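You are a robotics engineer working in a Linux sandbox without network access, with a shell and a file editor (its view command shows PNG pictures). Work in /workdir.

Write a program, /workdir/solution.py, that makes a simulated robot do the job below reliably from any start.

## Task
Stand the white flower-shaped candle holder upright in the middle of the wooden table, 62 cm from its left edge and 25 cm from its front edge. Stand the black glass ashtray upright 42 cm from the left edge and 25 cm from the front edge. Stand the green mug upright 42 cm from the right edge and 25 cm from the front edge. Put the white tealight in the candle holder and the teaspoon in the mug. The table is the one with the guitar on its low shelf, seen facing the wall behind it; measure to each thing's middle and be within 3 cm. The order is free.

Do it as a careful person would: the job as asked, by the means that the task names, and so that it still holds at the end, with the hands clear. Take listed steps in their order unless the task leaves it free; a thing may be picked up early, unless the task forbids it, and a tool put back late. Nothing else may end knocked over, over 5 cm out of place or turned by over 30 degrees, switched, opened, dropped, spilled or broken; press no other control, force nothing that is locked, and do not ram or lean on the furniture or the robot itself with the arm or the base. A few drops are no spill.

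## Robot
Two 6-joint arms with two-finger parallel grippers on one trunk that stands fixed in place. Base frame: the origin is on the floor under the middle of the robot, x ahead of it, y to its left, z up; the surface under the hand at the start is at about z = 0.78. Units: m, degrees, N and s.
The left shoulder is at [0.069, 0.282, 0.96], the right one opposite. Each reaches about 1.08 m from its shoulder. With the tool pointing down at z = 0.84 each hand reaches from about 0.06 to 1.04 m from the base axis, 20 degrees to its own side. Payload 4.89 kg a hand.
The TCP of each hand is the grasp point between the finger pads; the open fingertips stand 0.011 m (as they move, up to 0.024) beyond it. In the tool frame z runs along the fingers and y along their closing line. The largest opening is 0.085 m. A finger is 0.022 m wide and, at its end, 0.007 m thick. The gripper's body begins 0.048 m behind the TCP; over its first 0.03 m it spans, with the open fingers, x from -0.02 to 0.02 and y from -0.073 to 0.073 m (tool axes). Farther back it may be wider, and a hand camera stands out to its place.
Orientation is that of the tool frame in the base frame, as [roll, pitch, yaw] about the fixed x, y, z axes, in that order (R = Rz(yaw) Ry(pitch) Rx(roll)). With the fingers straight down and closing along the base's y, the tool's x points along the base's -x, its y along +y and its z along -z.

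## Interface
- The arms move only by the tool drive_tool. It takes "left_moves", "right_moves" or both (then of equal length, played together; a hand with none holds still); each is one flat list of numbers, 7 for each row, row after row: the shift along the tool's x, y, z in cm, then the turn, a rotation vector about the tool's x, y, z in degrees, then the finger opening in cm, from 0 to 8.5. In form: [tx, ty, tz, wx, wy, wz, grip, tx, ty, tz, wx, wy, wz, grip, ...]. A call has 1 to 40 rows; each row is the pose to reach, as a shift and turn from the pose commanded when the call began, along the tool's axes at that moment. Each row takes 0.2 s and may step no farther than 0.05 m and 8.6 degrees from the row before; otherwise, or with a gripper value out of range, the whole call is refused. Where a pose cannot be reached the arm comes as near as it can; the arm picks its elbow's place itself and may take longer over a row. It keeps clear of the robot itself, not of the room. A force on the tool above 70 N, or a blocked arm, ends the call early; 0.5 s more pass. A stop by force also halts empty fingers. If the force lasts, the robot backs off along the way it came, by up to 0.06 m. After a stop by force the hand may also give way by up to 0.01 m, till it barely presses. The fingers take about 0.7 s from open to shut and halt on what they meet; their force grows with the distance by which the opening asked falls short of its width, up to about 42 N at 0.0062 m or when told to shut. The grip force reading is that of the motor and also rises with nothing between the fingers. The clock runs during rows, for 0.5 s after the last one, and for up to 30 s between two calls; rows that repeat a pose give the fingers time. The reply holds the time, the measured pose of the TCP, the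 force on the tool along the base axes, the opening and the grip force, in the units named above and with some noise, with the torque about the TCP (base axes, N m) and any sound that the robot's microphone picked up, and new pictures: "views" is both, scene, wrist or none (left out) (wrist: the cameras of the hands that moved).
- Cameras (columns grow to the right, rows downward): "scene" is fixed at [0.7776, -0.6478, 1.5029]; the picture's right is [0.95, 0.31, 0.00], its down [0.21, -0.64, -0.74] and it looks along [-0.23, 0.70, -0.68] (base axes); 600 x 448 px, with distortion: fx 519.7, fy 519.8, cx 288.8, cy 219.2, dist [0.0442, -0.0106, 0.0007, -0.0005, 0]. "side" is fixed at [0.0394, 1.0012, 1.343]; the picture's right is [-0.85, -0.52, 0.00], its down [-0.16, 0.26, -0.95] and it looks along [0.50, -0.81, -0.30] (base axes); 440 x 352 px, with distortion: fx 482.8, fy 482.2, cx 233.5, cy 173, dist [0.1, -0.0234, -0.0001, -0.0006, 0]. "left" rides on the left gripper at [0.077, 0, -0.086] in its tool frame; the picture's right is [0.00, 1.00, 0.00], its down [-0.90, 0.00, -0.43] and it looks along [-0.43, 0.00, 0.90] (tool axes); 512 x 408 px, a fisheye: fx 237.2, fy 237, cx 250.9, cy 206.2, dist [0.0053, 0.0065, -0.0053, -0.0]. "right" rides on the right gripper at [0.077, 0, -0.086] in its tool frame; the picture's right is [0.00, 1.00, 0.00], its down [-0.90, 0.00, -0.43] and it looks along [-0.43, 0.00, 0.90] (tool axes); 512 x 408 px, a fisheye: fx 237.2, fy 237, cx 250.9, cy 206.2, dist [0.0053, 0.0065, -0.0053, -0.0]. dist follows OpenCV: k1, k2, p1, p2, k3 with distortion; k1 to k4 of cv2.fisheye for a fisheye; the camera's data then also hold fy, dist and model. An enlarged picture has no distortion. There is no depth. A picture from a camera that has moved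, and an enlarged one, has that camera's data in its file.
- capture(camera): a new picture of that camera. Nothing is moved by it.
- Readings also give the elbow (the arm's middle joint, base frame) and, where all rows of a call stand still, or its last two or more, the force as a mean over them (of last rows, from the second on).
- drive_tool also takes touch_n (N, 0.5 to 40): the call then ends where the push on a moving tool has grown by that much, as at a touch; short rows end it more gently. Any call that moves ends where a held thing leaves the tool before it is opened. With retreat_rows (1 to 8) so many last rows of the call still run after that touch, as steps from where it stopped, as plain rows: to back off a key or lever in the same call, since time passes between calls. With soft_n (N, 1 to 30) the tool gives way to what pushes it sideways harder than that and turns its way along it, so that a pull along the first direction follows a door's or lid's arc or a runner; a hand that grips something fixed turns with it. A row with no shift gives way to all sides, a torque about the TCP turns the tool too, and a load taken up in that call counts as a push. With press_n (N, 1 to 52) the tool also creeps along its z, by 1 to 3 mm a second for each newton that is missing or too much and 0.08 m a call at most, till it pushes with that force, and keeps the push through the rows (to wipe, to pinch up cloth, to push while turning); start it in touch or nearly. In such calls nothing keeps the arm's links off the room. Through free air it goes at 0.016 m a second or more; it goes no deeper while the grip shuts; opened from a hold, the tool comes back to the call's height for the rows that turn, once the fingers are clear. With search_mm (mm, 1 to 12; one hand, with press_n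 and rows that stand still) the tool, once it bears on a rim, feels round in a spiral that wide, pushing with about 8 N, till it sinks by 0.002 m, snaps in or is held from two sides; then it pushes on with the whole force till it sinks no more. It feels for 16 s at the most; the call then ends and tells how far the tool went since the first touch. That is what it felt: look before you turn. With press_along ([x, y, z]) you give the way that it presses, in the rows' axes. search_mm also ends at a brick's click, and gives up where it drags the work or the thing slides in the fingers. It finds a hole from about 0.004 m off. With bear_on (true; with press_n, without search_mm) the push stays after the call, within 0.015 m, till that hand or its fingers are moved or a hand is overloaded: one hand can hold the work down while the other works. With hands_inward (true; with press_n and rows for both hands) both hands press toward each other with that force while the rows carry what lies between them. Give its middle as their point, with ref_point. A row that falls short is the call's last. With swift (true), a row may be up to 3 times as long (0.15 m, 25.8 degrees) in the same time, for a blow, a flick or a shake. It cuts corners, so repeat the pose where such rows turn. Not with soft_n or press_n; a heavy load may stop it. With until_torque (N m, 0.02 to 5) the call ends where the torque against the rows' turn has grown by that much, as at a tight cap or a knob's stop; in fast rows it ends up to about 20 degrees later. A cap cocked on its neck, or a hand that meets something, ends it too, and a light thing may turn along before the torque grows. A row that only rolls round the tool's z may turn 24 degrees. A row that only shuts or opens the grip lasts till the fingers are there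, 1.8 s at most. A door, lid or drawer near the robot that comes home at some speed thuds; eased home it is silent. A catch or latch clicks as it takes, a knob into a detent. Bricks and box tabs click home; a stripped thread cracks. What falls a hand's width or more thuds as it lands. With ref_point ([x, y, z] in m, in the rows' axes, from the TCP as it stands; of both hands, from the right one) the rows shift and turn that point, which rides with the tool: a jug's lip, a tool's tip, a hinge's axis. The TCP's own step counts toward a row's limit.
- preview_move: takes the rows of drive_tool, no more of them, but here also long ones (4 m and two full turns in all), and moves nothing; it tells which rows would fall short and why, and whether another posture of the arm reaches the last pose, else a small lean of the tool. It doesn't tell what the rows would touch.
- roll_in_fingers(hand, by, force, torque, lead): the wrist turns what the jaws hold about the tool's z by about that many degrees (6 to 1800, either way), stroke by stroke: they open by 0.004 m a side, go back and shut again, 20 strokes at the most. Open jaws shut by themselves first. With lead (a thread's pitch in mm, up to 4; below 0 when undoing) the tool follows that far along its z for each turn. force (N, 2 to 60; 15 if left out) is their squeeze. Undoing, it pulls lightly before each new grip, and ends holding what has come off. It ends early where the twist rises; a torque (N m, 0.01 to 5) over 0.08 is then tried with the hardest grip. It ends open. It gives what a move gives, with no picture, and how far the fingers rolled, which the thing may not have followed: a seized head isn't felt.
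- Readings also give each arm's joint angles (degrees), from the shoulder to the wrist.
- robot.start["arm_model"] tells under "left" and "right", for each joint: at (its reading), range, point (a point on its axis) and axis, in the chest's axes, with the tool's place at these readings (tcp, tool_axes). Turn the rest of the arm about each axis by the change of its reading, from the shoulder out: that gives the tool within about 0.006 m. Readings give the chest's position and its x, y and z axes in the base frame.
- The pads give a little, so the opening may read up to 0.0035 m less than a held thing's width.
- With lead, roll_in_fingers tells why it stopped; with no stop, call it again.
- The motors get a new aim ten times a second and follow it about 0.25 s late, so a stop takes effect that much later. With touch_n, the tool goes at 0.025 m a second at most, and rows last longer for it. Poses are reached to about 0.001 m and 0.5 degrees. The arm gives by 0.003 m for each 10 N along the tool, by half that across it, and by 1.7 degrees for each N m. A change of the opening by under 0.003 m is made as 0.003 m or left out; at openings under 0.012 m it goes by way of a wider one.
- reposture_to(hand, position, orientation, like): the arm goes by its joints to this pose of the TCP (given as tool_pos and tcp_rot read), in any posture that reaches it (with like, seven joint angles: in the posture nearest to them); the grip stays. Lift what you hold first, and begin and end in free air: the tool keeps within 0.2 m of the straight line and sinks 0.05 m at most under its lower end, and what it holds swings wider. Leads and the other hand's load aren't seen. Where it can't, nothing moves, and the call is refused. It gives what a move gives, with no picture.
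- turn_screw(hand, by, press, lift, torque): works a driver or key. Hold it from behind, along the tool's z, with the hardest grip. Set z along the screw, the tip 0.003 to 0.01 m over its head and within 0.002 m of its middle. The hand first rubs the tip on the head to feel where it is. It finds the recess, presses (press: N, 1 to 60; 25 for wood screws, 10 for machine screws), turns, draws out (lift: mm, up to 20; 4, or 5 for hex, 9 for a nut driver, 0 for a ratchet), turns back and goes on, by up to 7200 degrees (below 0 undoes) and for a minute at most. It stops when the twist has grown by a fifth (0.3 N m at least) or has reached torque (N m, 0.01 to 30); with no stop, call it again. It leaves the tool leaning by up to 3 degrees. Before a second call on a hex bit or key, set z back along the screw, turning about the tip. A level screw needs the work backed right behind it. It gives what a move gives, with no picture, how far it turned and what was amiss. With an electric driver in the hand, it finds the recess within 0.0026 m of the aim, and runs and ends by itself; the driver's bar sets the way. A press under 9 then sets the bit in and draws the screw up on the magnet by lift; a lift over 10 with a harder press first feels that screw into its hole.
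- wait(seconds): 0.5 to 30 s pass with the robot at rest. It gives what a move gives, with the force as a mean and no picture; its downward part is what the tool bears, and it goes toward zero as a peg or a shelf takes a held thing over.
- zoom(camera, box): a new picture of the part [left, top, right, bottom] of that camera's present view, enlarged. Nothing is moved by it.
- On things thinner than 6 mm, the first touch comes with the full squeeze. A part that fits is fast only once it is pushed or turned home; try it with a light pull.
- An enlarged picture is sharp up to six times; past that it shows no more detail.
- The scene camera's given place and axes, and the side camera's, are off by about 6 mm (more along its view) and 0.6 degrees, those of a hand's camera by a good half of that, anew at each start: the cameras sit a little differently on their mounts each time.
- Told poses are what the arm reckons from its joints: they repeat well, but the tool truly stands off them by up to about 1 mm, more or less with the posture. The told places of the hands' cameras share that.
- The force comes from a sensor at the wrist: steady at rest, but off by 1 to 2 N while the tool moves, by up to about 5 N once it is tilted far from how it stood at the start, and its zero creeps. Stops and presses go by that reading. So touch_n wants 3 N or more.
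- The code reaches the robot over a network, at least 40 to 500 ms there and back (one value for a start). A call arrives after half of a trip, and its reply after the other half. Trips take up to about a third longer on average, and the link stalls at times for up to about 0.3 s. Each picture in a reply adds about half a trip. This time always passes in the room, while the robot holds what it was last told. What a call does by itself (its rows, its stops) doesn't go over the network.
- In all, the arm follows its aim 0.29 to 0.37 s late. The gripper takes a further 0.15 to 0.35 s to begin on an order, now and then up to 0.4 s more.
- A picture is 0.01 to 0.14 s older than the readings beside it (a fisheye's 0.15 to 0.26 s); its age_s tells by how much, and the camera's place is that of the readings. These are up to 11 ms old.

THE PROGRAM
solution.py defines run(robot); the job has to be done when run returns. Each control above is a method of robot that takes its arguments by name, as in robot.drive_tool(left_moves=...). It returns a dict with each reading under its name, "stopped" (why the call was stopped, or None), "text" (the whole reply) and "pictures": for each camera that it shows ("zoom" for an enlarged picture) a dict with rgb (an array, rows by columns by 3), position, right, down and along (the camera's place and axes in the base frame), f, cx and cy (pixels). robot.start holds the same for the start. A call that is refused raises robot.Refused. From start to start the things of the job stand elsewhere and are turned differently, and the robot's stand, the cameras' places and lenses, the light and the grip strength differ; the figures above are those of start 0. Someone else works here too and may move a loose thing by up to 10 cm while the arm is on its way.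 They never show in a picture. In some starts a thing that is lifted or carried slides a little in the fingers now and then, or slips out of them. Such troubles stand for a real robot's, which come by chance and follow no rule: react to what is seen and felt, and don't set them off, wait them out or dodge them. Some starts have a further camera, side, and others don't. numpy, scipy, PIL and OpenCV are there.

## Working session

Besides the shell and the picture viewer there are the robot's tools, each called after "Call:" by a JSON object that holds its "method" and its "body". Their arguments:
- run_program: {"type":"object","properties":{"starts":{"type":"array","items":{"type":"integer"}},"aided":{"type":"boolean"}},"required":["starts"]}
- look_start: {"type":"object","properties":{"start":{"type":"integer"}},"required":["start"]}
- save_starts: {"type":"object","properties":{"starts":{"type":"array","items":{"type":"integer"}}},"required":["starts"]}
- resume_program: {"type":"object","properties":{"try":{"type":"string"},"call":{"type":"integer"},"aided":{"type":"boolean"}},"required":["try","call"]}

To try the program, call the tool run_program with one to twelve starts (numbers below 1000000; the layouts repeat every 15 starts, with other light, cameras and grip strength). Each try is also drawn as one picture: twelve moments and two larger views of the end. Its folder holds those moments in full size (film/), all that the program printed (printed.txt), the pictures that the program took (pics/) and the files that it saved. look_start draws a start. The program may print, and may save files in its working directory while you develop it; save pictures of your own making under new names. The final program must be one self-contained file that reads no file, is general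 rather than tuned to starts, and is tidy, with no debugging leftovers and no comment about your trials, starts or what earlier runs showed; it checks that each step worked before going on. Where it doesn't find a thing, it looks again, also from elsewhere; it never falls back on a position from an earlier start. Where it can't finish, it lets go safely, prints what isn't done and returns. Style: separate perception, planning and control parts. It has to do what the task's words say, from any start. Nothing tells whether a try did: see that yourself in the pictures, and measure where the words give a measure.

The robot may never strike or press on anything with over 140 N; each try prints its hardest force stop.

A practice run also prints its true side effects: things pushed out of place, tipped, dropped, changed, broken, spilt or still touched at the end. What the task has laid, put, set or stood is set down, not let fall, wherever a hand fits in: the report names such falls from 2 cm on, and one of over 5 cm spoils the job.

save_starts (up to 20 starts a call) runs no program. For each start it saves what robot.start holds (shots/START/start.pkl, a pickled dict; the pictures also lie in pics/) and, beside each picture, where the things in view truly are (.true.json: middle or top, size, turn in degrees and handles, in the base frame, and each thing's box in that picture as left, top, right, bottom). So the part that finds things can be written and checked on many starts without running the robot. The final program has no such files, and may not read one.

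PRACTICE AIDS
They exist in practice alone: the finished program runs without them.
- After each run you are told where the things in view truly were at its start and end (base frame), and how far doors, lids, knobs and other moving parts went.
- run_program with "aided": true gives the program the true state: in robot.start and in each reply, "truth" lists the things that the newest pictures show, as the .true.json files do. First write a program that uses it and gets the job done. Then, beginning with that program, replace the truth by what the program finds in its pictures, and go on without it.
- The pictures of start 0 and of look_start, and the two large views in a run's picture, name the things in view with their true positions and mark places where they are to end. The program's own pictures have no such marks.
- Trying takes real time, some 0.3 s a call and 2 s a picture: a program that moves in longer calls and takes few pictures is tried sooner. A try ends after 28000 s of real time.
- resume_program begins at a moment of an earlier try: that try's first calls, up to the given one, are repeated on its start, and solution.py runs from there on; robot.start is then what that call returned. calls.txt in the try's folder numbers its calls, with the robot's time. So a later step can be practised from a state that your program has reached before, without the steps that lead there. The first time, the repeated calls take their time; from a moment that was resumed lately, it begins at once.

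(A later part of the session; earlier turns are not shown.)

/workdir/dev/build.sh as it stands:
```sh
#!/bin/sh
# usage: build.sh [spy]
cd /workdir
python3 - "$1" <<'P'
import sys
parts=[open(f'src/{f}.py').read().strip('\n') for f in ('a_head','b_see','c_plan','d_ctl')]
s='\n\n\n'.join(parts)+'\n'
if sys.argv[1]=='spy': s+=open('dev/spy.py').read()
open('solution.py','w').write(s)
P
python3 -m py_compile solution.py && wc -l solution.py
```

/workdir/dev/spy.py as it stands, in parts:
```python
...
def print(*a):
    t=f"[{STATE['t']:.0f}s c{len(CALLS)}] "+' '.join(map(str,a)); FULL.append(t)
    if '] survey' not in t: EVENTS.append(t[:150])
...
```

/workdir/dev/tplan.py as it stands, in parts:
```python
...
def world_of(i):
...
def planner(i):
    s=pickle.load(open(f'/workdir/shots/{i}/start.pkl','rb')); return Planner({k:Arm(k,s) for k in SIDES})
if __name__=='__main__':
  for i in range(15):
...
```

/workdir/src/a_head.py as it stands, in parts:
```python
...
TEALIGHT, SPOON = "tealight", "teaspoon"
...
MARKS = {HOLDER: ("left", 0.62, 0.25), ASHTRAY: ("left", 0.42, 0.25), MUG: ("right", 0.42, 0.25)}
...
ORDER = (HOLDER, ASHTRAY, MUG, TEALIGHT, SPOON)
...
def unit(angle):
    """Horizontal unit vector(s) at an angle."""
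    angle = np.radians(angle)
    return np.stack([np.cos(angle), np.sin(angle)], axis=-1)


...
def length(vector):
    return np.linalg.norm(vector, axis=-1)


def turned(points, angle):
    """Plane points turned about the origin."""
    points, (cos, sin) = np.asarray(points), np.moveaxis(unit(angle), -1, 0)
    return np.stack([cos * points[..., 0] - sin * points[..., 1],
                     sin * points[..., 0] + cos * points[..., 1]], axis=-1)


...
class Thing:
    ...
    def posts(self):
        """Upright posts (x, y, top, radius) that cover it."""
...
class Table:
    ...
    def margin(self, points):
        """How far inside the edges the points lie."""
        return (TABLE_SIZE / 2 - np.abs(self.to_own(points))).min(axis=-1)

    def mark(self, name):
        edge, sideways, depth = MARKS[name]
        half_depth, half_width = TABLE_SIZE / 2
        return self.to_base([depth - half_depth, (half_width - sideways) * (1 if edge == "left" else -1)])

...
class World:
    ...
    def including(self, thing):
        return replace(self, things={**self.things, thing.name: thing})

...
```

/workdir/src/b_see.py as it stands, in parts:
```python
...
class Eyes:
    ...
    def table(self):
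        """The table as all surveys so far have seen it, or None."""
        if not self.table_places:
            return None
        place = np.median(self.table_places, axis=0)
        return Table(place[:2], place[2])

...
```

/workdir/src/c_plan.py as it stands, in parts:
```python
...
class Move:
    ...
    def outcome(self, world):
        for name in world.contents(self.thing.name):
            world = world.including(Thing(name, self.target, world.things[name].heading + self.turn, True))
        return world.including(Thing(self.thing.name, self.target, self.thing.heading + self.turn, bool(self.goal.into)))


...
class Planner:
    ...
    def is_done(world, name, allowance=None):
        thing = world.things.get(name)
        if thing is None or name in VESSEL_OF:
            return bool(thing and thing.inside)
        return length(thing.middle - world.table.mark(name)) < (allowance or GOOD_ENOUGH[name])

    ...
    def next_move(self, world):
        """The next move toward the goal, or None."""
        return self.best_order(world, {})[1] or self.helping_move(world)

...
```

```bash
cd /workdir && cat > dev/tmoved.py <<'E'
import os
os.environ['OMP_NUM_THREADS']='1'; os.environ['OPENBLAS_NUM_THREADS']='1'
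exec(open('/workdir/dev/tplan.py').read().split("if __name__")[0])
def free(w,t):
    if w.table.margin(t.posts[:,:2]).min()<0.02: return False
    P=np.vstack([w.clutter]+[o.posts for n,o in w.things.items() if n!=t.name])
    return (length(t.posts[:,None,:2]-P[:,:2])-t.posts[:,None,3]-P[:,3]).min()>0.002
def trial(seed):
    rng=np.random.default_rng(seed); i=seed%15; P=planner(i); w=world_of(i); out=[]
    victims=set(rng.choice(ORDER,2,replace=False)); slips=set(rng.choice(ORDER,1)); longest=0
    for k in range(16):
        t0=time.process_time(); m=P.next_move(w); longest=max(longest,time.process_time()-t0)
        if m is None: break
        n=m.thing.name; t=None
        if n in victims:
            victims.discard(n)
            for _ in range(50):
                t=replace(m.thing,xy=m.thing.xy+rng.uniform(0.05,0.1)*unit(rng.uniform(0,360)),heading=m.thing.heading+rng.uniform(-15,15))
                if free(w,t): break
            else: t=None
        elif n in slips:
            slips.discard(n)
            for _ in range(50):
                f=rng.uniform(); p=m.path[int(f*len(m.path))]
                t=replace(m.thing,xy=p[:2]-turned(m.grip[:2],f*m.turn)+rng.normal(0,0.012,2),heading=m.thing.heading+f*m.turn+rng.normal(0,25 if n==SPOON else 5))
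                if free(w,t): break
            else: t=None
        if t: w=w.including(t); out.append('!'+n[:5]); continue
        park='*' if m.goal.spot is not None and (n not in MARKS or length(m.goal.spot-w.table.mark(n))>1e-6) else ''
        out.append(f"{park}{n[:5]}:{m.arm.side[0]}{m.cost:.1f}"); w=m.outcome(w)
    ok=all(P.is_done(w,n) for n in ORDER)
    print(seed,i,'ok' if ok else 'FAIL',f'{longest:.0f}s',' '.join(out),'' if ok else {n[:5]:(np.round(t.xy,3).tolist(),round(t.heading)) for n,t in w.things.items() if not P.is_done(w,n)},flush=True)
    if not ok: pickle.dump((i,w.table.__dict__,{n:t.__dict__ for n,t in w.things.items()},w.clutter),open(f'/tmp/fail{seed}.pkl','wb'))
if __name__=='__main__':
    for seed in range(int(sys.argv[1]),int(sys.argv[2])): trial(seed)
E
(python3 dev/tmoved.py 0 45 > /tmp/m1.txt 2>&1 &) ; (python3 dev/tmoved.py 45 90 > /tmp/m2.txt 2>&1 &) ; sleep 570; cat /tmp/m1.txt /tmp/m2.txt
```

```text
0 0 ok 3s candl:r1.0 !ashtr ashtr:l0.0 mug:r0.0 !teali teali:l0.2 !teasp teasp:r1.7 
1 1 ok 6s candl:r0.8 !ashtr ashtr:l0.0 teali:l0.3 !mug mug:r0.0 !teasp teasp:r0.6 
2 2 ok 5s candl:r0.7 !ashtr !ashtr ashtr:l0.0 mug:r0.0 !teali teali:r0.0 teasp:r0.2 
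3 3 ok 8s mug:r0.0 teasp:r0.2 !candl candl:l1.0 !teali teali:r0.0 !ashtr ashtr:l0.0 
4 4 ok 3s !mug !mug mug:r0.0 !teasp teasp:r0.5 candl:l1.8 teali:r1.2 ashtr:l0.0 
5 5 ok 7s !mug mug:r1.1 !teasp !teasp teasp:r0.4 candl:l0.7 teali:l1.0 ashtr:l0.0 
6 6 ok 10s candl:l0.9 !ashtr !ashtr ashtr:l0.0 !mug mug:r0.0 teali:r0.2 teasp:r2.2 
7 7 ok 8s mug:r0.0 candl:l1.3 !teali teali:r0.1 ashtr:l0.0 !teasp !teasp teasp:r0.4 
8 8 ok 23s candl:l0.8 !ashtr !mug mug:r0.0 teali:l0.8 ashtr:l0.0 !teasp *teasp:l1.5 teasp:r0.7 
9 9 ok 5s mug:r0.2 !teasp teasp:r2.1 candl:l1.6 !ashtr !ashtr teali:r2.3 
10 10 ok 6s mug:r0.4 !teasp teasp:r1.6 candl:l0.7 !ashtr ashtr:l0.0 !teali teali:r0.2 
11 11 ok 3s !candl candl:l0.7 ashtr:l0.0 teali:r0.1 !mug !teasp teasp:r1.6 
12 12 ok 6s !mug mug:r0.1 !teasp teasp:r0.6 candl:l0.8 !ashtr ashtr:l0.0 teali:r0.3 
13 13 ok 6s candl:l0.7 ashtr:l0.0 mug:r0.0 !teali teali:r0.2 !teasp !teasp teasp:r0.8 
14 14 ok 2s mug:r0.0 !teasp teasp:r2.3 !candl candl:r0.7 teali:l1.0 !ashtr ashtr:l0.0 
15 0 ok 3s candl:r1.0 ashtr:l0.0 mug:r0.0 !teali teali:l0.4 !teasp !teasp teasp:r1.4 
16 1 ok 7s candl:r0.8 ashtr:l0.0 teali:l0.3 !mug !mug mug:r0.0 !teasp *teasp:r1.4 teasp:r0.5 
17 2 ok 4s !candl candl:l0.7 ashtr:l0.0 !mug mug:r0.0 teali:l0.2 !teasp teasp:r3.6 
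18 3 ok 8s mug:r0.0 teasp:r0.2 candl:l1.2 !teali !teali !ashtr ashtr:l0.0 teali:r1.8 
19 4 ok 3s !mug mug:r0.0 !teasp !teasp candl:l1.9 ashtr:l0.0 teali:r1.2 teasp:r0.5 
20 5 ok 7s !mug mug:r0.1 teasp:r1.3 candl:l0.7 !teali teali:l1.0 !ashtr ashtr:l0.0 
21 6 ok 10s candl:l0.9 !ashtr ashtr:l0.0 mug:r0.0 !teali !teali teali:r0.7 teasp:r2.3 
22 7 ok 7s mug:r0.0 !candl candl:l1.3 !teali !ashtr ashtr:l0.0 teasp:r1.1 teali:r0.1 
23 8 ok 21s !candl candl:l0.9 ashtr:l0.0 mug:r0.0 !teali !teali teali:l0.8 *teasp:l1.4 teasp:r0.7 
45 0 ok 3s candl:r1.0 ashtr:l0.0 !mug !mug !teali teali:r1.4 teasp:r1.3 
46 1 ok 6s !candl candl:r0.8 ashtr:l0.0 teali:l0.3 !mug mug:r0.0 !teasp *teasp:r1.3 teasp:r0.4 
47 2 ok 5s !candl candl:l0.7 ashtr:l0.0 mug:r0.0 !teali !teali teali:r0.5 teasp:r0.2 
48 3 ok 8s !mug mug:r0.0 teasp:r0.2 !candl candl:l1.0 teali:r0.2 !ashtr ashtr:l0.0 
49 4 ok 3s !mug mug:r0.0 teasp:r0.5 !candl candl:l2.2 teali:r1.2 !ashtr ashtr:l0.0 
50 5 ok 7s mug:r0.1 !teasp !teasp teasp:r1.2 candl:l0.7 !teali teali:l1.0 ashtr:l0.0 
51 6 ok 10s candl:l0.9 !ashtr !ashtr ashtr:l0.0 mug:r0.0 teali:r0.2 !teasp teasp:r0.9 
52 7 ok 8s !mug mug:r0.0 !teasp teasp:r0.8 candl:l1.3 !teali teali:r0.2 ashtr:l0.0 
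53 8 ok 23s !candl mug:r0.0 candl:l1.0 ashtr:l0.0 !teali !teali teali:l1.3 *teasp:l1.4 teasp:r0.7 
54 9 ok 5s !mug mug:r0.2 !teasp teasp:r1.9 candl:l1.6 !ashtr ashtr:l0.0 teali:r2.3 
55 10 ok 10s mug:r0.4 !teasp !teasp teasp:r2.5 candl:l0.7 ashtr:l0.0 !teali *teali:l0.3 teali:r0.2 
56 11 ok 3s !candl !ashtr ashtr:l0.0 !teali teali:r0.4 mug:r0.0 teasp:r1.1 
57 12 ok 5s !mug teasp:r0.5 !candl candl:l0.9 ashtr:l0.0 !teali teali:r0.2 
58 13 ok 6s candl:l0.7 !ashtr ashtr:l0.0 !mug mug:r0.1 teali:r0.1 !teasp teasp:r0.6 
59 14 ok 3s !mug mug:r0.0 !teasp teasp:r1.7 candl:l0.7 !teali teali:l1.0 ashtr:l0.0 
60 0 ok 3s !candl !candl !ashtr ashtr:l0.0 mug:r0.0 teasp:r1.3 candl:l1.2 teali:r0.3 
61 1 ok 7s candl:r0.8 !ashtr ashtr:l0.0 !teali teali:l0.1 mug:r0.0 !teasp *teasp:r1.3 teasp:r0.4 
62 2 ok 4s candl:r0.7 !ashtr ashtr:l0.0 mug:r0.0 !teali !teali teali:r0.4 teasp:r0.2 
63 3 ok 8s !mug mug:r0.0 !teasp teasp:r0.1 candl:l1.2 teali:r0.2 !ashtr ashtr:l0.0 
64 4 ok 3s !mug !mug mug:r0.1 !teasp teasp:r0.5 candl:l1.8 teali:r1.2 ashtr:l0.0 
65 5 ok 7s !mug mug:r0.1 !teasp teasp:r2.8 !candl candl:l0.7 teali:l1.0 ashtr:l0.0 
66 6 ok 10s candl:l0.9 ashtr:l0.0 mug:r0.0 !teali !teali teali:r1.4 !teasp teasp:r0.9 
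67 7 ok 8s !mug mug:r0.0 teasp:r0.9 !candl candl:l0.7 !teali ashtr:l0.0 teali:r0.0 
```

```bash
sleep 540; cat /tmp/m1.txt /tmp/m2.txt | wc -l; grep -v " ok " /tmp/m1.txt /tmp/m2.txt; grep -h " ok " /tmp/m1.txt /tmp/m2.txt | awk '{print $4}' | sort -n | tail -5
```

```text
90
21s
21s
21s
23s
23s
```

```bash
cd /workdir && dev/build.sh spy
```

```text
1594 solution.py
```

Call:
{"method": "run_program", "body": {"starts": [31,32,33,34,35,36,37,38,39,40,41,42], "aided": true}}

```text
start 31: the program ran to its end; ended at 302 s after 143 calls; force stops 0; side effects: none; picture: runs/014_start31/film.png
truly, at the start (base frame, m): tealight holder middle [0.547, 0.073, 0.805], turned -135.0 degrees; guitar table top [0.74, -0.05, 0.78], turned -90.0 degrees; glass ashtray middle [0.829, 0.152, 0.802], turned -147.0 degrees; mug middle [0.656, -0.342, 0.827], turned -90.0 degrees; unlit tealight middle [0.68, -0.147, 0.787], turned 30.0 degrees; teaspoon middle [0.555, -0.144, 0.787], turned 5.0 degrees; polishing cloth middle [0.632, -0.552, 0.781], its own corners [[0.512, -0.448, 0.781], [0.525, -0.665, 0.781], [0.745, -0.652, 0.781], [0.732, -0.435, 0.782]], 100% lying open; guitar slide middle [0.9, -0.38, 0.81], turned -90.0 degrees; capo middle [0.916, -0.316, 0.785], turned -70.0 degrees; capo jaw middle [0.925, -0.334, 0.785], turned to -0.0 degrees (shut 0.0, open 28.0)
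truly, at the end (base frame, m): tealight holder middle [0.736, -0.048, 0.805], turned -136.0 degrees; guitar table top [0.74, -0.05, 0.78], turned -90.0 degrees; glass ashtray middle [0.737, 0.15, 0.802], turned -143.0 degrees; mug middle [0.736, -0.257, 0.827], turned -91.0 degrees; unlit tealight middle [0.737, -0.05, 0.837], turned 30.0 degrees; teaspoon middle [0.728, -0.252, 0.848], turned 62.0 degrees
truly, parts that move: capo jaw turns from 0 (shut) to 28 (open) degrees: -0 at the start, -0 to -0 on the way, -0 at the end
[4s c6] > candle holder left [ 0.74 -0.05] cost 0.8
[53s c24] > ashtray left [0.74 0.15] cost 0.0
[90s c42] > tealight left in cost 0.3
[138s c64] > mug right [ 0.74 -0.25] cost 0.0
[171s c82] > teaspoon right [ 0.6 -0.2] cost 1.3
[217s c103] > teaspoon right in cost 0.4
[229s c106]   MOVED teaspoon [0.6, -0.198, 0.787] [0.586, -0.124, 0.787] 18
[229s c108] Trouble with the teaspoon: it is no longer before the fingers.
[241s c115] > teaspoon right in cost 0.5
[302s c144] The table is laid.

start 32: the program ran to its end; ended at 213 s after 114 calls; force stops 0; side effects: none; picture: runs/014_start32/film.png
truly, at the start (base frame, m): tealight holder middle [0.657, 0.014, 0.805], turned 139.0 degrees; guitar table top [0.74, -0.05, 0.78], turned -90.0 degrees; glass ashtray middle [0.705, 0.412, 0.802], turned -129.0 degrees; mug middle [0.632, -0.207, 0.827], turned -90.0 degrees; unlit tealight middle [0.621, 0.286, 0.787], turned -123.0 degrees; teaspoon middle [0.575, -0.097, 0.787], turned 160.0 degrees
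truly, at the end (base frame, m): tealight holder middle [0.738, -0.052, 0.805], turned 139.0 degrees; guitar table top [0.74, -0.05, 0.78], turned -90.0 degrees; glass ashtray middle [0.738, 0.147, 0.802], turned -126.0 degrees; mug middle [0.736, -0.259, 0.827], turned -98.0 degrees; unlit tealight middle [0.74, -0.051, 0.837], turned -123.0 degrees; teaspoon middle [0.753, -0.248, 0.847], turned 165.0 degrees
truly, parts that move: capo jaw turns from 0 (shut) to 28 (open) degrees: -0 at the start, -0 to -0 on the way, -0 at the end
[3s c6] > candle holder right [ 0.74 -0.05] cost 0.7
[45s c24] > ashtray left [0.74 0.15] cost 0.0
[80s c42] > mug right [ 0.74 -0.25] cost 0.0
[89s c43]   MOVED mug [0.632, -0.207, 0.827] [0.575, -0.195, 0.827] 0
[91s c45]   MOVED mug [0.571, -0.194, 0.827] [0.55, -0.189, 0.827] 0
[118s c64] > tealight left in cost 0.2
[162s c86] > teaspoon right in cost 0.2
[213s c115] The table is laid.

start 33: the program ran to its end; ended at 237 s after 130 calls; force stops 0; side effects: none; picture: runs/014_start33/film.png
truly, at the start (base frame, m): tealight holder middle [0.645, 0.447, 0.805], turned 11.0 degrees; guitar table top [0.79, -0.1, 0.78], turned -90.0 degrees; glass ashtray middle [0.78, 0.407, 0.802], turned -3.0 degrees; mug middle [0.657, -0.172, 0.827], turned -90.0 degrees; unlit tealight middle [0.821, 0.011, 0.787], turned 161.0 degrees; teaspoon middle [0.605, 0.089, 0.787], turned 141.0 degrees
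truly, at the end (base frame, m): tealight holder middle [0.784, -0.1, 0.805], turned -19.0 degrees; guitar table top [0.79, -0.1, 0.78], turned -90.0 degrees; glass ashtray middle [0.788, 0.102, 0.802], turned -1.0 degrees; mug middle [0.782, -0.304, 0.827], turned -95.0 degrees; unlit tealight middle [0.787, -0.098, 0.837], turned 161.0 degrees; teaspoon middle [0.799, -0.291, 0.848], turned 163.0 degrees
truly, parts that move: capo jaw turns from 0 (shut) to 28 (open) degrees: -0 at the start, -0 to -0 on the way, -0 at the end
[3s c6] > mug right [ 0.79 -0.3 ] cost 0.0
[41s c24] > teaspoon right in cost 0.2
[93s c51] > candle holder left [ 0.79 -0.1 ] cost 1.2
[104s c54]   MOVED candle holder [0.645, 0.447, 0.805] [0.627, 0.398, 0.805] 0
[104s c56] Trouble with the candle holder: it is no longer before the fingers.
[115s c65] > candle holder left [ 0.79 -0.1 ] cost 1.1
[162s c86] > tealight right in cost 0.1
[199s c109] > ashtray left [0.79 0.1 ] cost 0.0
[237s c131] The table is laid.

start 34: the program ran to its end; ended at 249 s after 117 calls; force stops 0; side effects: none; picture: runs/014_start34/film.png
truly, at the start (base frame, m): tealight holder middle [0.876, 0.151, 0.805], turned -113.0 degrees; guitar table top [0.84, -0.1, 0.78], turned -90.0 degrees; glass ashtray middle [0.823, 0.333, 0.802], turned 146.0 degrees; mug middle [0.683, -0.326, 0.827], turned -90.0 degrees; unlit tealight middle [0.863, -0.009, 0.787], turned -22.0 degrees; teaspoon middle [0.71, -0.162, 0.787], turned -92.0 degrees
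truly, at the end (base frame, m): tealight holder middle [0.834, -0.102, 0.805], turned -141.0 degrees; guitar table top [0.84, -0.1, 0.78], turned -90.0 degrees; glass ashtray middle [0.836, 0.101, 0.802], turned 146.0 degrees; mug middle [0.832, -0.308, 0.827], turned -91.0 degrees; unlit tealight middle [0.835, -0.1, 0.837], turned -37.0 degrees; teaspoon middle [0.832, -0.273, 0.848], turned -91.0 degrees
truly, parts that move: capo jaw turns from 0 (shut) to 28 (open) degrees: -0 at the start, -0 to -0 on the way, -0 at the end
[3s c6] > mug right [ 0.83 -0.3 ] cost 0.0
[43s c24] > teaspoon right in cost 0.5
[102s c51] > candle holder left [ 0.84 -0.1 ] cost 1.8
[154s c72] > ashtray left [0.84 0.1 ] cost 0.0
[193s c92] > tealight right in cost 1.1
[249s c118] The table is laid.

start 35: the program ran to its end; ended at 223 s after 124 calls; force stops 0; side effects: none; picture: runs/014_start35/film.png
truly, at the start (base frame, m): tealight holder middle [0.827, 0.162, 0.805], turned 179.0 degrees; guitar table top [0.79, -0.1, 0.78], turned -90.0 degrees; glass ashtray middle [0.917, 0.468, 0.802], turned 10.0 degrees; mug middle [0.674, 0.191, 0.827], turned -90.0 degrees; unlit tealight middle [0.775, 0.37, 0.787], turned 5.0 degrees; teaspoon middle [0.799, -0.024, 0.787], turned 174.0 degrees
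truly, at the end (base frame, m): tealight holder middle [0.788, -0.094, 0.805], turned 177.0 degrees; guitar table top [0.79, -0.1, 0.78], turned -90.0 degrees; glass ashtray middle [0.788, 0.104, 0.802], turned 8.0 degrees; mug middle [0.784, -0.305, 0.827], turned -90.0 degrees; unlit tealight middle [0.789, -0.094, 0.837], turned 5.0 degrees; teaspoon middle [0.801, -0.291, 0.848], turned 164.0 degrees
truly, parts that move: capo jaw turns from 0 (shut) to 28 (open) degrees: -0 at the start, -0 to -0 on the way, -0 at the end
[3s c7] > mug right [ 0.79 -0.3 ] cost 0.1
[49s c28] > teaspoon right in cost 1.3
[97s c55] > candle holder left [ 0.79 -0.1 ] cost 0.7
[137s c76] > tealight left in cost 0.8
[180s c101] > ashtray left [0.79 0.1 ] cost 0.0
[223s c125] The table is laid.

start 36: the program ran to its end; ended at 305 s after 131 calls; force stops 0; side effects: none; picture: runs/014_start36/film.png
truly, at the start (base frame, m): tealight holder middle [0.724, 0.284, 0.805], turned -154.0 degrees; guitar table top [0.84, -0.05, 0.78], turned -90.0 degrees; glass ashtray middle [0.719, 0.49, 0.802], turned 79.0 degrees; mug middle [0.722, -0.251, 0.827], turned -90.0 degrees; unlit tealight middle [0.741, 0.082, 0.787], turned 60.0 degrees; teaspoon middle [0.618, 0.186, 0.787], turned -86.0 degrees
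truly, at the end (base frame, m): tealight holder middle [0.838, -0.05, 0.805], turned -137.0 degrees; guitar table top [0.84, -0.05, 0.78], turned -90.0 degrees; glass ashtray middle [0.84, 0.149, 0.802], turned 78.0 degrees; mug middle [0.838, -0.258, 0.827], turned -91.0 degrees; unlit tealight middle [0.84, -0.047, 0.837], turned 60.0 degrees; teaspoon middle [0.834, -0.225, 0.848], turned -76.0 degrees
truly, parts that move: capo jaw turns from 0 (shut) to 28 (open) degrees: -0 at the start, -0 to -0 on the way, -0 at the end
[4s c6] > candle holder left [ 0.84 -0.05] cost 0.9
[58s c24] > ashtray left [0.84 0.15] cost 0.0
[100s c42] > mug right [ 0.84 -0.25] cost 0.0
[134s c60] > tealight right in cost 0.1
[177s c82] > teaspoon left [ 0.7  -0.14] cost 1.1
[247s c103] > teaspoon right in cost 0.5
[305s c132] The table is laid.

start 37: the program ran to its end; ended at 270 s after 135 calls; force stops 0; side effects: none; picture: runs/014_start37/film.png
truly, at the start (base frame, m): tealight holder middle [0.814, 0.311, 0.805], turned -17.0 degrees; guitar table top [0.74, -0.1, 0.78], turned -90.0 degrees; glass ashtray middle [0.79, 0.465, 0.802], turned 115.0 degrees; mug middle [0.595, -0.23, 0.827], turned -90.0 degrees; unlit tealight middle [0.515, 0.161, 0.787], turned 71.0 degrees; teaspoon middle [0.569, 0.005, 0.787], turned -11.0 degrees
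truly, at the end (base frame, m): tealight holder middle [0.737, -0.099, 0.805], turned -49.0 degrees; guitar table top [0.74, -0.1, 0.78], turned -90.0 degrees; glass ashtray middle [0.738, 0.103, 0.802], turned 116.0 degrees; mug middle [0.736, -0.302, 0.827], turned -92.0 degrees; unlit tealight middle [0.739, -0.098, 0.837], turned 60.0 degrees; teaspoon middle [0.729, -0.27, 0.848], turned -61.0 degrees
truly, parts that move: capo jaw turns from 0 (shut) to 28 (open) degrees: -0 at the start, -0 to -0 on the way, -0 at the end
[4s c6] > mug right [ 0.74 -0.3 ] cost 0.0
[43s c24] > teaspoon right in cost 0.9
[102s c51] > candle holder left [ 0.74 -0.1 ] cost 1.2
[150s c71] > tealight right in cost 0.2
[165s c76]   MOVED tealight [0.515, 0.161, 0.787] [0.556, 0.121, 0.787] 0
[171s c81] Trouble with the tealight: the fingers shut to 0 mm, which is no hold on it.
[181s c90] > tealight right in cost 0.2
[226s c114] > ashtray left [0.74 0.1 ] cost 0.0
[269s c136] The table is laid.

start 38: the program ran to its end; ended at 332 s after 153 calls; force stops 0; side effects: none; picture: runs/014_start38/film.png
truly, at the start (base frame, m): tealight holder middle [0.691, 0.323, 0.805], turned -125.0 degrees; guitar table top [0.84, 0.0, 0.78], turned -90.0 degrees; glass ashtray middle [0.896, 0.378, 0.802], turned -21.0 degrees; mug middle [0.734, -0.188, 0.827], turned -90.0 degrees; unlit tealight middle [0.792, 0.385, 0.787], turned -16.0 degrees; teaspoon middle [0.604, 0.186, 0.787], turned -91.0 degrees
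truly, at the end (base frame, m): tealight holder middle [0.835, -0.001, 0.805], turned -140.0 degrees; guitar table top [0.84, 0.0, 0.78], turned -90.0 degrees; glass ashtray middle [0.837, 0.196, 0.802], turned -21.0 degrees; mug middle [0.835, -0.208, 0.827], turned -92.0 degrees; unlit tealight middle [0.836, 0.002, 0.837], turned -1.0 degrees; teaspoon middle [0.836, -0.174, 0.848], turned -91.0 degrees
truly, parts that move: capo jaw turns from 0 (shut) to 28 (open) degrees: -0 at the start, -0 to -0 on the way, -0 at the end
[4s c6] > candle holder left [ 0.83 -0.  ] cost 0.9
[53s c24] > ashtray left [0.84 0.2 ] cost 0.0
[89s c42] > mug right [ 0.84 -0.2 ] cost 0.0
[120s c60] > tealight left in cost 0.8
[150s c73] Trouble with the tealight: the candle holder is not where it was.
[171s c82] > tealight left in cost 1.9
[215s c104] > teaspoon left [ 0.7  -0.09] cost 1.9
[280s c125] > teaspoon right in cost 0.9
[332s c154] The table is laid.

start 39: the program ran to its end; ended at 230 s after 119 calls; force stops 0; side effects: none; picture: runs/014_start39/film.png
truly, at the start (base frame, m): tealight holder middle [0.739, 0.23, 0.805], turned 180.0 degrees; guitar table top [0.79, 0.0, 0.78], turned -90.0 degrees; glass ashtray middle [0.768, 0.452, 0.802], turned 146.0 degrees; mug middle [0.611, -0.047, 0.827], turned -90.0 degrees; unlit tealight middle [0.708, -0.021, 0.787], turned 178.0 degrees; teaspoon middle [0.775, -0.082, 0.787], turned -172.0 degrees
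truly, at the end (base frame, m): tealight holder middle [0.791, 0.0, 0.805], turned 151.0 degrees; guitar table top [0.79, 0.0, 0.78], turned -90.0 degrees; glass ashtray middle [0.791, 0.199, 0.802], turned 145.0 degrees; mug middle [0.792, -0.207, 0.827], turned -88.0 degrees; unlit tealight middle [0.792, 0.0, 0.837], turned 178.0 degrees; teaspoon middle [0.808, -0.194, 0.848], turned 163.0 degrees
truly, parts that move: capo jaw turns from 0 (shut) to 28 (open) degrees: -0 at the start, -0 to -0 on the way, -0 at the end
[4s c7] > mug right [ 0.79 -0.2 ] cost 0.2
[45s c27] > teaspoon right in cost 2.9
[97s c54] > candle holder left [ 0.79 -0.  ] cost 2.0
[142s c74] > ashtray left [0.79 0.2 ] cost 0.0
[179s c94] > tealight right in cost 2.3
[230s c120] The table is laid.

start 40: the program ran to its end; ended at 332 s after 182 calls; force stops 0; side effects: none; picture: runs/014_start40/film.png
truly, at the start (base frame, m): tealight holder middle [0.796, 0.226, 0.805], turned -158.0 degrees; guitar table top [0.84, -0.05, 0.78], turned -90.0 degrees; glass ashtray middle [0.666, 0.428, 0.802], turned -82.0 degrees; mug middle [0.676, -0.028, 0.827], turned -90.0 degrees; unlit tealight middle [0.62, 0.255, 0.787], turned -102.0 degrees; teaspoon middle [0.791, -0.139, 0.787], turned 173.0 degrees
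truly, at the end (base frame, m): tealight holder middle [0.837, -0.053, 0.805], turned -158.0 degrees; guitar table top [0.84, -0.05, 0.78], turned -90.0 degrees; glass ashtray middle [0.835, 0.147, 0.802], turned -77.0 degrees; mug middle [0.831, -0.259, 0.827], turned -91.0 degrees; unlit tealight middle [0.836, -0.05, 0.837], turned -102.0 degrees; teaspoon middle [0.843, -0.248, 0.847], turned -171.0 degrees
truly, parts that move: capo jaw turns from 0 (shut) to 28 (open) degrees: -0 at the start, -0 to -0 on the way, -0 at the end
[4s c6] > mug right [ 0.83 -0.25] cost 0.5
[46s c26] > teaspoon right in cost 3.3
[67s c37]   STOP ['carry', 'go'] stopped in row 4 (right hand): the held thing left the tool; the comma
[68s c38] Trouble with the teaspoon: it slipped out of the right hand.
[77s c47] > teaspoon right in cost 4.7
[98s c58]   STOP ['carry', 'go'] stopped in row 4 (right hand): the held thing left the tool; the comma
[99s c59] Trouble with the teaspoon: it slipped out of the right hand.
[108s c66] > teaspoon right in cost 7.0
[156s c93] > candle holder left [ 0.84 -0.05] cost 0.7
[197s c113] > ashtray left [0.84 0.15] cost 0.0
[232s c133] > tealight right in cost 0.2
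[260s c146] Trouble with the tealight: the candle holder is not where it was.
[281s c157] > tealight right in cost 0.2
[332s c183] The table is laid.

start 41: the program ran to its end; ended at 243 s after 126 calls; force stops 0; side effects: none; picture: runs/014_start41/film.png
truly, at the start (base frame, m): tealight holder middle [0.724, 0.085, 0.805], turned -15.0 degrees; guitar table top [0.74, -0.1, 0.78], turned -90.0 degrees; glass ashtray middle [0.683, 0.357, 0.802], turned -124.0 degrees; mug middle [0.54, -0.188, 0.827], turned -90.0 degrees; unlit tealight middle [0.701, -0.199, 0.787], turned -176.0 degrees; teaspoon middle [0.565, -0.028, 0.787], turned -5.0 degrees; polishing cloth middle [0.632, -0.602, 0.781], its own corners [[0.512, -0.498, 0.781], [0.525, -0.715, 0.781], [0.745, -0.702, 0.781], [0.732, -0.485, 0.782]], 100% lying open; guitar slide middle [0.9, -0.43, 0.81], turned -90.0 degrees; capo middle [0.916, -0.353, 0.785], turned -70.0 degrees
truly, at the end (base frame, m): tealight holder middle [0.741, -0.099, 0.805], turned -15.0 degrees; guitar table top [0.74, -0.1, 0.78], turned -90.0 degrees; glass ashtray middle [0.741, 0.1, 0.802], turned -122.0 degrees; mug middle [0.737, -0.305, 0.827], turned -92.0 degrees; unlit tealight middle [0.74, -0.1, 0.837], turned 166.0 degrees; teaspoon middle [0.73, -0.274, 0.847], turned -62.0 degrees
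truly, parts that move: capo jaw turns from 0 (shut) to 28 (open) degrees: -0 at the start, -0 to -0 on the way, -0 at the end
[3s c6] > candle holder left [ 0.74 -0.1 ] cost 0.7
[44s c24] > ashtray left [0.74 0.1 ] cost 0.0
[78s c42] > tealight right in cost 0.1
[92s c47]   MOVED tealight [0.701, -0.199, 0.787] [0.641, -0.164, 0.787] 0
[98s c52] Trouble with the tealight: the fingers shut to 0 mm, which is no hold on it.
[108s c59] > tealight left in cost 1.7
[151s c81] > mug right [ 0.74 -0.3 ] cost 0.0
[183s c99] > teaspoon right in cost 1.1
[242s c127] The table is laid.

start 42: the program ran to its end; ended at 211 s after 117 calls; force stops 0; side effects: none; picture: runs/014_start42/film.png
truly, at the start (base frame, m): tealight holder middle [0.917, 0.024, 0.805], turned 103.0 degrees; guitar table top [0.84, -0.05, 0.78], turned -90.0 degrees; glass ashtray middle [0.645, 0.369, 0.802], turned -144.0 degrees; mug middle [0.714, -0.335, 0.827], turned -90.0 degrees; unlit tealight middle [0.618, -0.013, 0.787], turned -140.0 degrees; teaspoon middle [0.753, -0.147, 0.787], turned -91.0 degrees
truly, at the end (base frame, m): tealight holder middle [0.838, -0.051, 0.805], turned 105.0 degrees; guitar table top [0.84, -0.05, 0.78], turned -90.0 degrees; glass ashtray middle [0.837, 0.148, 0.802], turned -144.0 degrees; mug middle [0.835, -0.257, 0.827], turned -92.0 degrees; unlit tealight middle [0.837, -0.049, 0.837], turned -139.0 degrees; teaspoon middle [0.836, -0.223, 0.848], turned -91.0 degrees
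truly, parts that move: capo jaw turns from 0 (shut) to 28 (open) degrees: -0 at the start, -0 to -0 on the way, -0 at the end
[3s c6] > mug right [ 0.84 -0.25] cost 0.0
[39s c24] > teaspoon right in cost 0.5
[89s c51] > candle holder left [ 0.84 -0.05] cost 0.8
[128s c71] > ashtray left [0.84 0.15] cost 0.0
[162s c92] > tealight right in cost 0.1
[211s c118] The table is laid.
```

```bash
cd /workdir && wc -l src/*.py dev/*.py && cat src/a_head.py && cat dev/build.sh
```

```text
   178 src/a_head.py
   497 src/b_see.py
   597 src/c_plan.py
   270 src/d_ctl.py
    12 dev/calls.py
    26 dev/e1.py
    22 dev/e2.py
    12 dev/e3.py
    21 dev/e4.py
    27 dev/e5.py
    32 dev/e6.py
    32 dev/e7.py
    29 dev/e8.py
    61 dev/env.py
    66 dev/lib0.py
    12 dev/lib1.py
    13 dev/logs.py
    12 dev/s1.py
    23 dev/s10.py
    13 dev/s2.py
    16 dev/s3.py
    28 dev/s4.py
    14 dev/s5.py
    18 dev/s6.py
    12 dev/s7.py
    34 dev/s8.py
    20 dev/s9.py
    50 dev/spy.py
    77 dev/stub.py
    20 dev/t1.py
    18 dev/t2.py
    24 dev/t3.py
    18 dev/tclose.py
    12 dev/tdip.py
    22 dev/teyes.py
    21 dev/thead.py
    11 dev/tin.py
    21 dev/tin2.py
    35 dev/tmoved.py
    28 dev/tplan.py
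    21 dev/tstill.py
    27 dev/tsurvey.py
  2502 total
"""Lay out the guitar table: candle holder, ashtray and mug on their marks,
the tealight in the holder and the teaspoon in the mug.

The program works in rounds: look over the table with both hand cameras, choose
one move, carry it out, and look again, until the pictures show the job done.

Units are metres, degrees and newtons, in the robot's base frame.  A hand pose
is the vector [x, y, z, yaw, lean_x, lean_y]: the hand points straight down,
is turned by yaw about the vertical, and is then tipped so that its fingers
point toward (lean_x, lean_y) by as many degrees as that vector is long.
"""
from copy import copy
from dataclasses import dataclass, field, replace
from itertools import islice, product

import cv2
import numpy as np
from scipy import ndimage
from scipy.spatial.transform import Rotation

# ============================================================================
# The job, its things and the hand
# ============================================================================

HOLDER, ASHTRAY, MUG = "candle holder", "ashtray", "mug"
TEALIGHT, SPOON = "tealight", "teaspoon"
SIDES = ("left", "right")

# Where each vessel belongs: (side edge, distance from it, distance from the front edge).
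MARKS = {HOLDER: ("left", 0.62, 0.25), ASHTRAY: ("left", 0.42, 0.25), MUG: ("right", 0.42, 0.25)}
VESSEL_OF = {TEALIGHT: HOLDER, SPOON: MUG}
ORDER = (HOLDER, ASHTRAY, MUG, TEALIGHT, SPOON)
TOLERANCE = 0.03
GOOD_ENOUGH = {HOLDER: 0.016, ASHTRAY: 0.016, MUG: 0.012}     # a vessel seen this near its mark is left alone

TABLE_Z = 0.78
TABLE_SIZE = np.array([0.50, 1.24])     # depth and width: the holder's mark is its middle
RADIUS = {HOLDER: 0.050, ASHTRAY: 0.050, MUG: 0.039, TEALIGHT: 0.019, SPOON: 0.070}
HEIGHT = {HOLDER: 0.050, ASHTRAY: 0.045, MUG: 0.095, TEALIGHT: 0.015, SPOON: 0.014}
MUG_HANDLE_REACH = 0.077    # from the mug's axis to the end of its handle
MUG_FLOOR = 0.007

FULL_OPENING = 0.085
FINGER_HALF_WIDTH = 0.011
UP = np.array([0.0, 0.0, 1.0])
POINTING_DOWN = np.diag([-1.0, 1.0, -1.0])


class Setback(Exception):
    """A step did not go as planned; the table has to be looked at anew."""


def unit(angle):
    """Horizontal unit vector(s) at an angle."""
    angle = np.radians(angle)
    return np.stack([np.cos(angle), np.sin(angle)], axis=-1)


def bearing(vector):
    vector = np.asarray(vector)
    return np.degrees(np.arctan2(vector[..., 1], vector[..., 0]))


def wrap(angle):
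    return (angle + 180.0) % 360.0 - 180.0


def length(vector):
    return np.linalg.norm(vector, axis=-1)


def turned(points, angle):
    """Plane points turned about the origin."""
    points, (cos, sin) = np.asarray(points), np.moveaxis(unit(angle), -1, 0)
    return np.stack([cos * points[..., 0] - sin * points[..., 1],
                     sin * points[..., 0] + cos * points[..., 1]], axis=-1)


def at_height(points, z):
    points = np.asarray(points, float)
    return np.concatenate([points, np.broadcast_to(z, points.shape[:-1])[..., None]], axis=-1)


def lattice(*axes):
    return np.stack(np.meshgrid(*axes), axis=-1).reshape(-1, len(axes))


def lean_rotation(lean):
    lean = np.asarray(lean, float)
    axis = np.stack([lean[..., 1], -lean[..., 0], np.zeros(lean.shape[:-1])], axis=-1)
    matrix = Rotation.from_rotvec(np.radians(axis).reshape(-1, 3)).as_matrix()
    return matrix.reshape(*lean.shape[:-1], 3, 3)


def tool_axes(poses):
    """Rotation matrices of hand poses."""
    poses = np.asarray(poses, float)
    yaw = Rotation.from_rotvec(np.radians(poses[..., 3]).reshape(-1, 1) * UP).as_matrix()
    return lean_rotation(poses[..., 4:]) @ yaw.reshape(*poses.shape[:-1], 3, 3) @ POINTING_DOWN


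def fingertip_reach(opening):
    """How far the fingertips stand beyond the grasp point."""
    return np.interp(opening, [0.0, 0.03, 0.05, 0.07, 0.085], [0.024, 0.023, 0.021, 0.0165, 0.011])


@dataclass
class Thing:
    name: str
    xy: np.ndarray
    heading: float = 0.0    # the way the mug's handle or the spoon's bowl points
    inside: bool = False    # it lies in its vessel

    @property
    def place(self):
        return np.array([*self.xy, self.heading])

    @property
    def middle(self):
        """For the mug: halfway between its axis and the middle of its outline with the handle."""
        beyond = (MUG_HANDLE_REACH - RADIUS[MUG]) / 4 if self.name == MUG else 0.0
        return self.xy + beyond * unit(self.heading)

    @property
    def posts(self):
        """Upright posts (x, y, top, radius) that cover it."""
        top = HEIGHT[self.name] + (HEIGHT[VESSEL_OF[self.name]] if self.inside else 0.0)
        shape = [(0.0, RADIUS[self.name])]
        if self.name == MUG:
            shape += [(0.048, 0.012), (MUG_HANDLE_REACH - 0.012, 0.012)]
        elif self.name == SPOON and self.inside:
            top, shape = 0.135, [(out, 0.012) for out in (-0.025, -0.045, -0.06)]
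        elif self.name == SPOON:
            shape = [(out, 0.01) for out in (-0.06, -0.04, -0.02, 0.0, 0.02)] + [(0.048, 0.022)]
        return np.array([(*(self.xy + out * unit(self.heading)), TABLE_Z + top, radius) for out, radius in shape])


@dataclass
class Table:
    """The table top.  Its own axes run from its middle toward the wall and to the left."""
    middle: np.ndarray
    yaw: float

    def to_base(self, points):
        return self.middle + turned(points, self.yaw)

    def to_own(self, points):
        return turned(points - self.middle, -self.yaw)

    def margin(self, points):
        """How far inside the edges the points lie."""
        return (TABLE_SIZE / 2 - np.abs(self.to_own(points))).min(axis=-1)

    def mark(self, name):
        edge, sideways, depth = MARKS[name]
        half_depth, half_width = TABLE_SIZE / 2
        return self.to_base([depth - half_depth, (half_width - sideways) * (1 if edge == "left" else -1)])

    def grid(self, spacing, margin=0.0):
        return self.to_base(lattice(*[np.arange(margin - half, half - margin, spacing) for half in TABLE_SIZE / 2]))


@dataclass
class World:
    table: Table
    things: dict = field(default_factory=dict)
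    clutter: np.ndarray = field(default_factory=lambda: np.zeros((0, 4)))   # posts, as those of a thing

    def including(self, thing):
        return replace(self, things={**self.things, thing.name: thing})

    def without(self, *names):
        return replace(self, things={name: thing for name, thing in self.things.items() if name not in names})

    def contents(self, vessel):
        return [name for name, thing in self.things.items() if thing.inside and VESSEL_OF[name] == vessel]


#!/bin/sh
# usage: build.sh [spy]
cd /workdir
python3 - "$1" <<'P'
import sys
parts=[open(f'src/{f}.py').read().strip('\n') for f in ('a_head','b_see','c_plan','d_ctl')]
s='\n\n\n'.join(parts)+'\n'
if sys.argv[1]=='spy': s+=open('dev/spy.py').read()
open('solution.py','w').write(s)
P
python3 -m py_compile solution.py && wc -l solution.py
```

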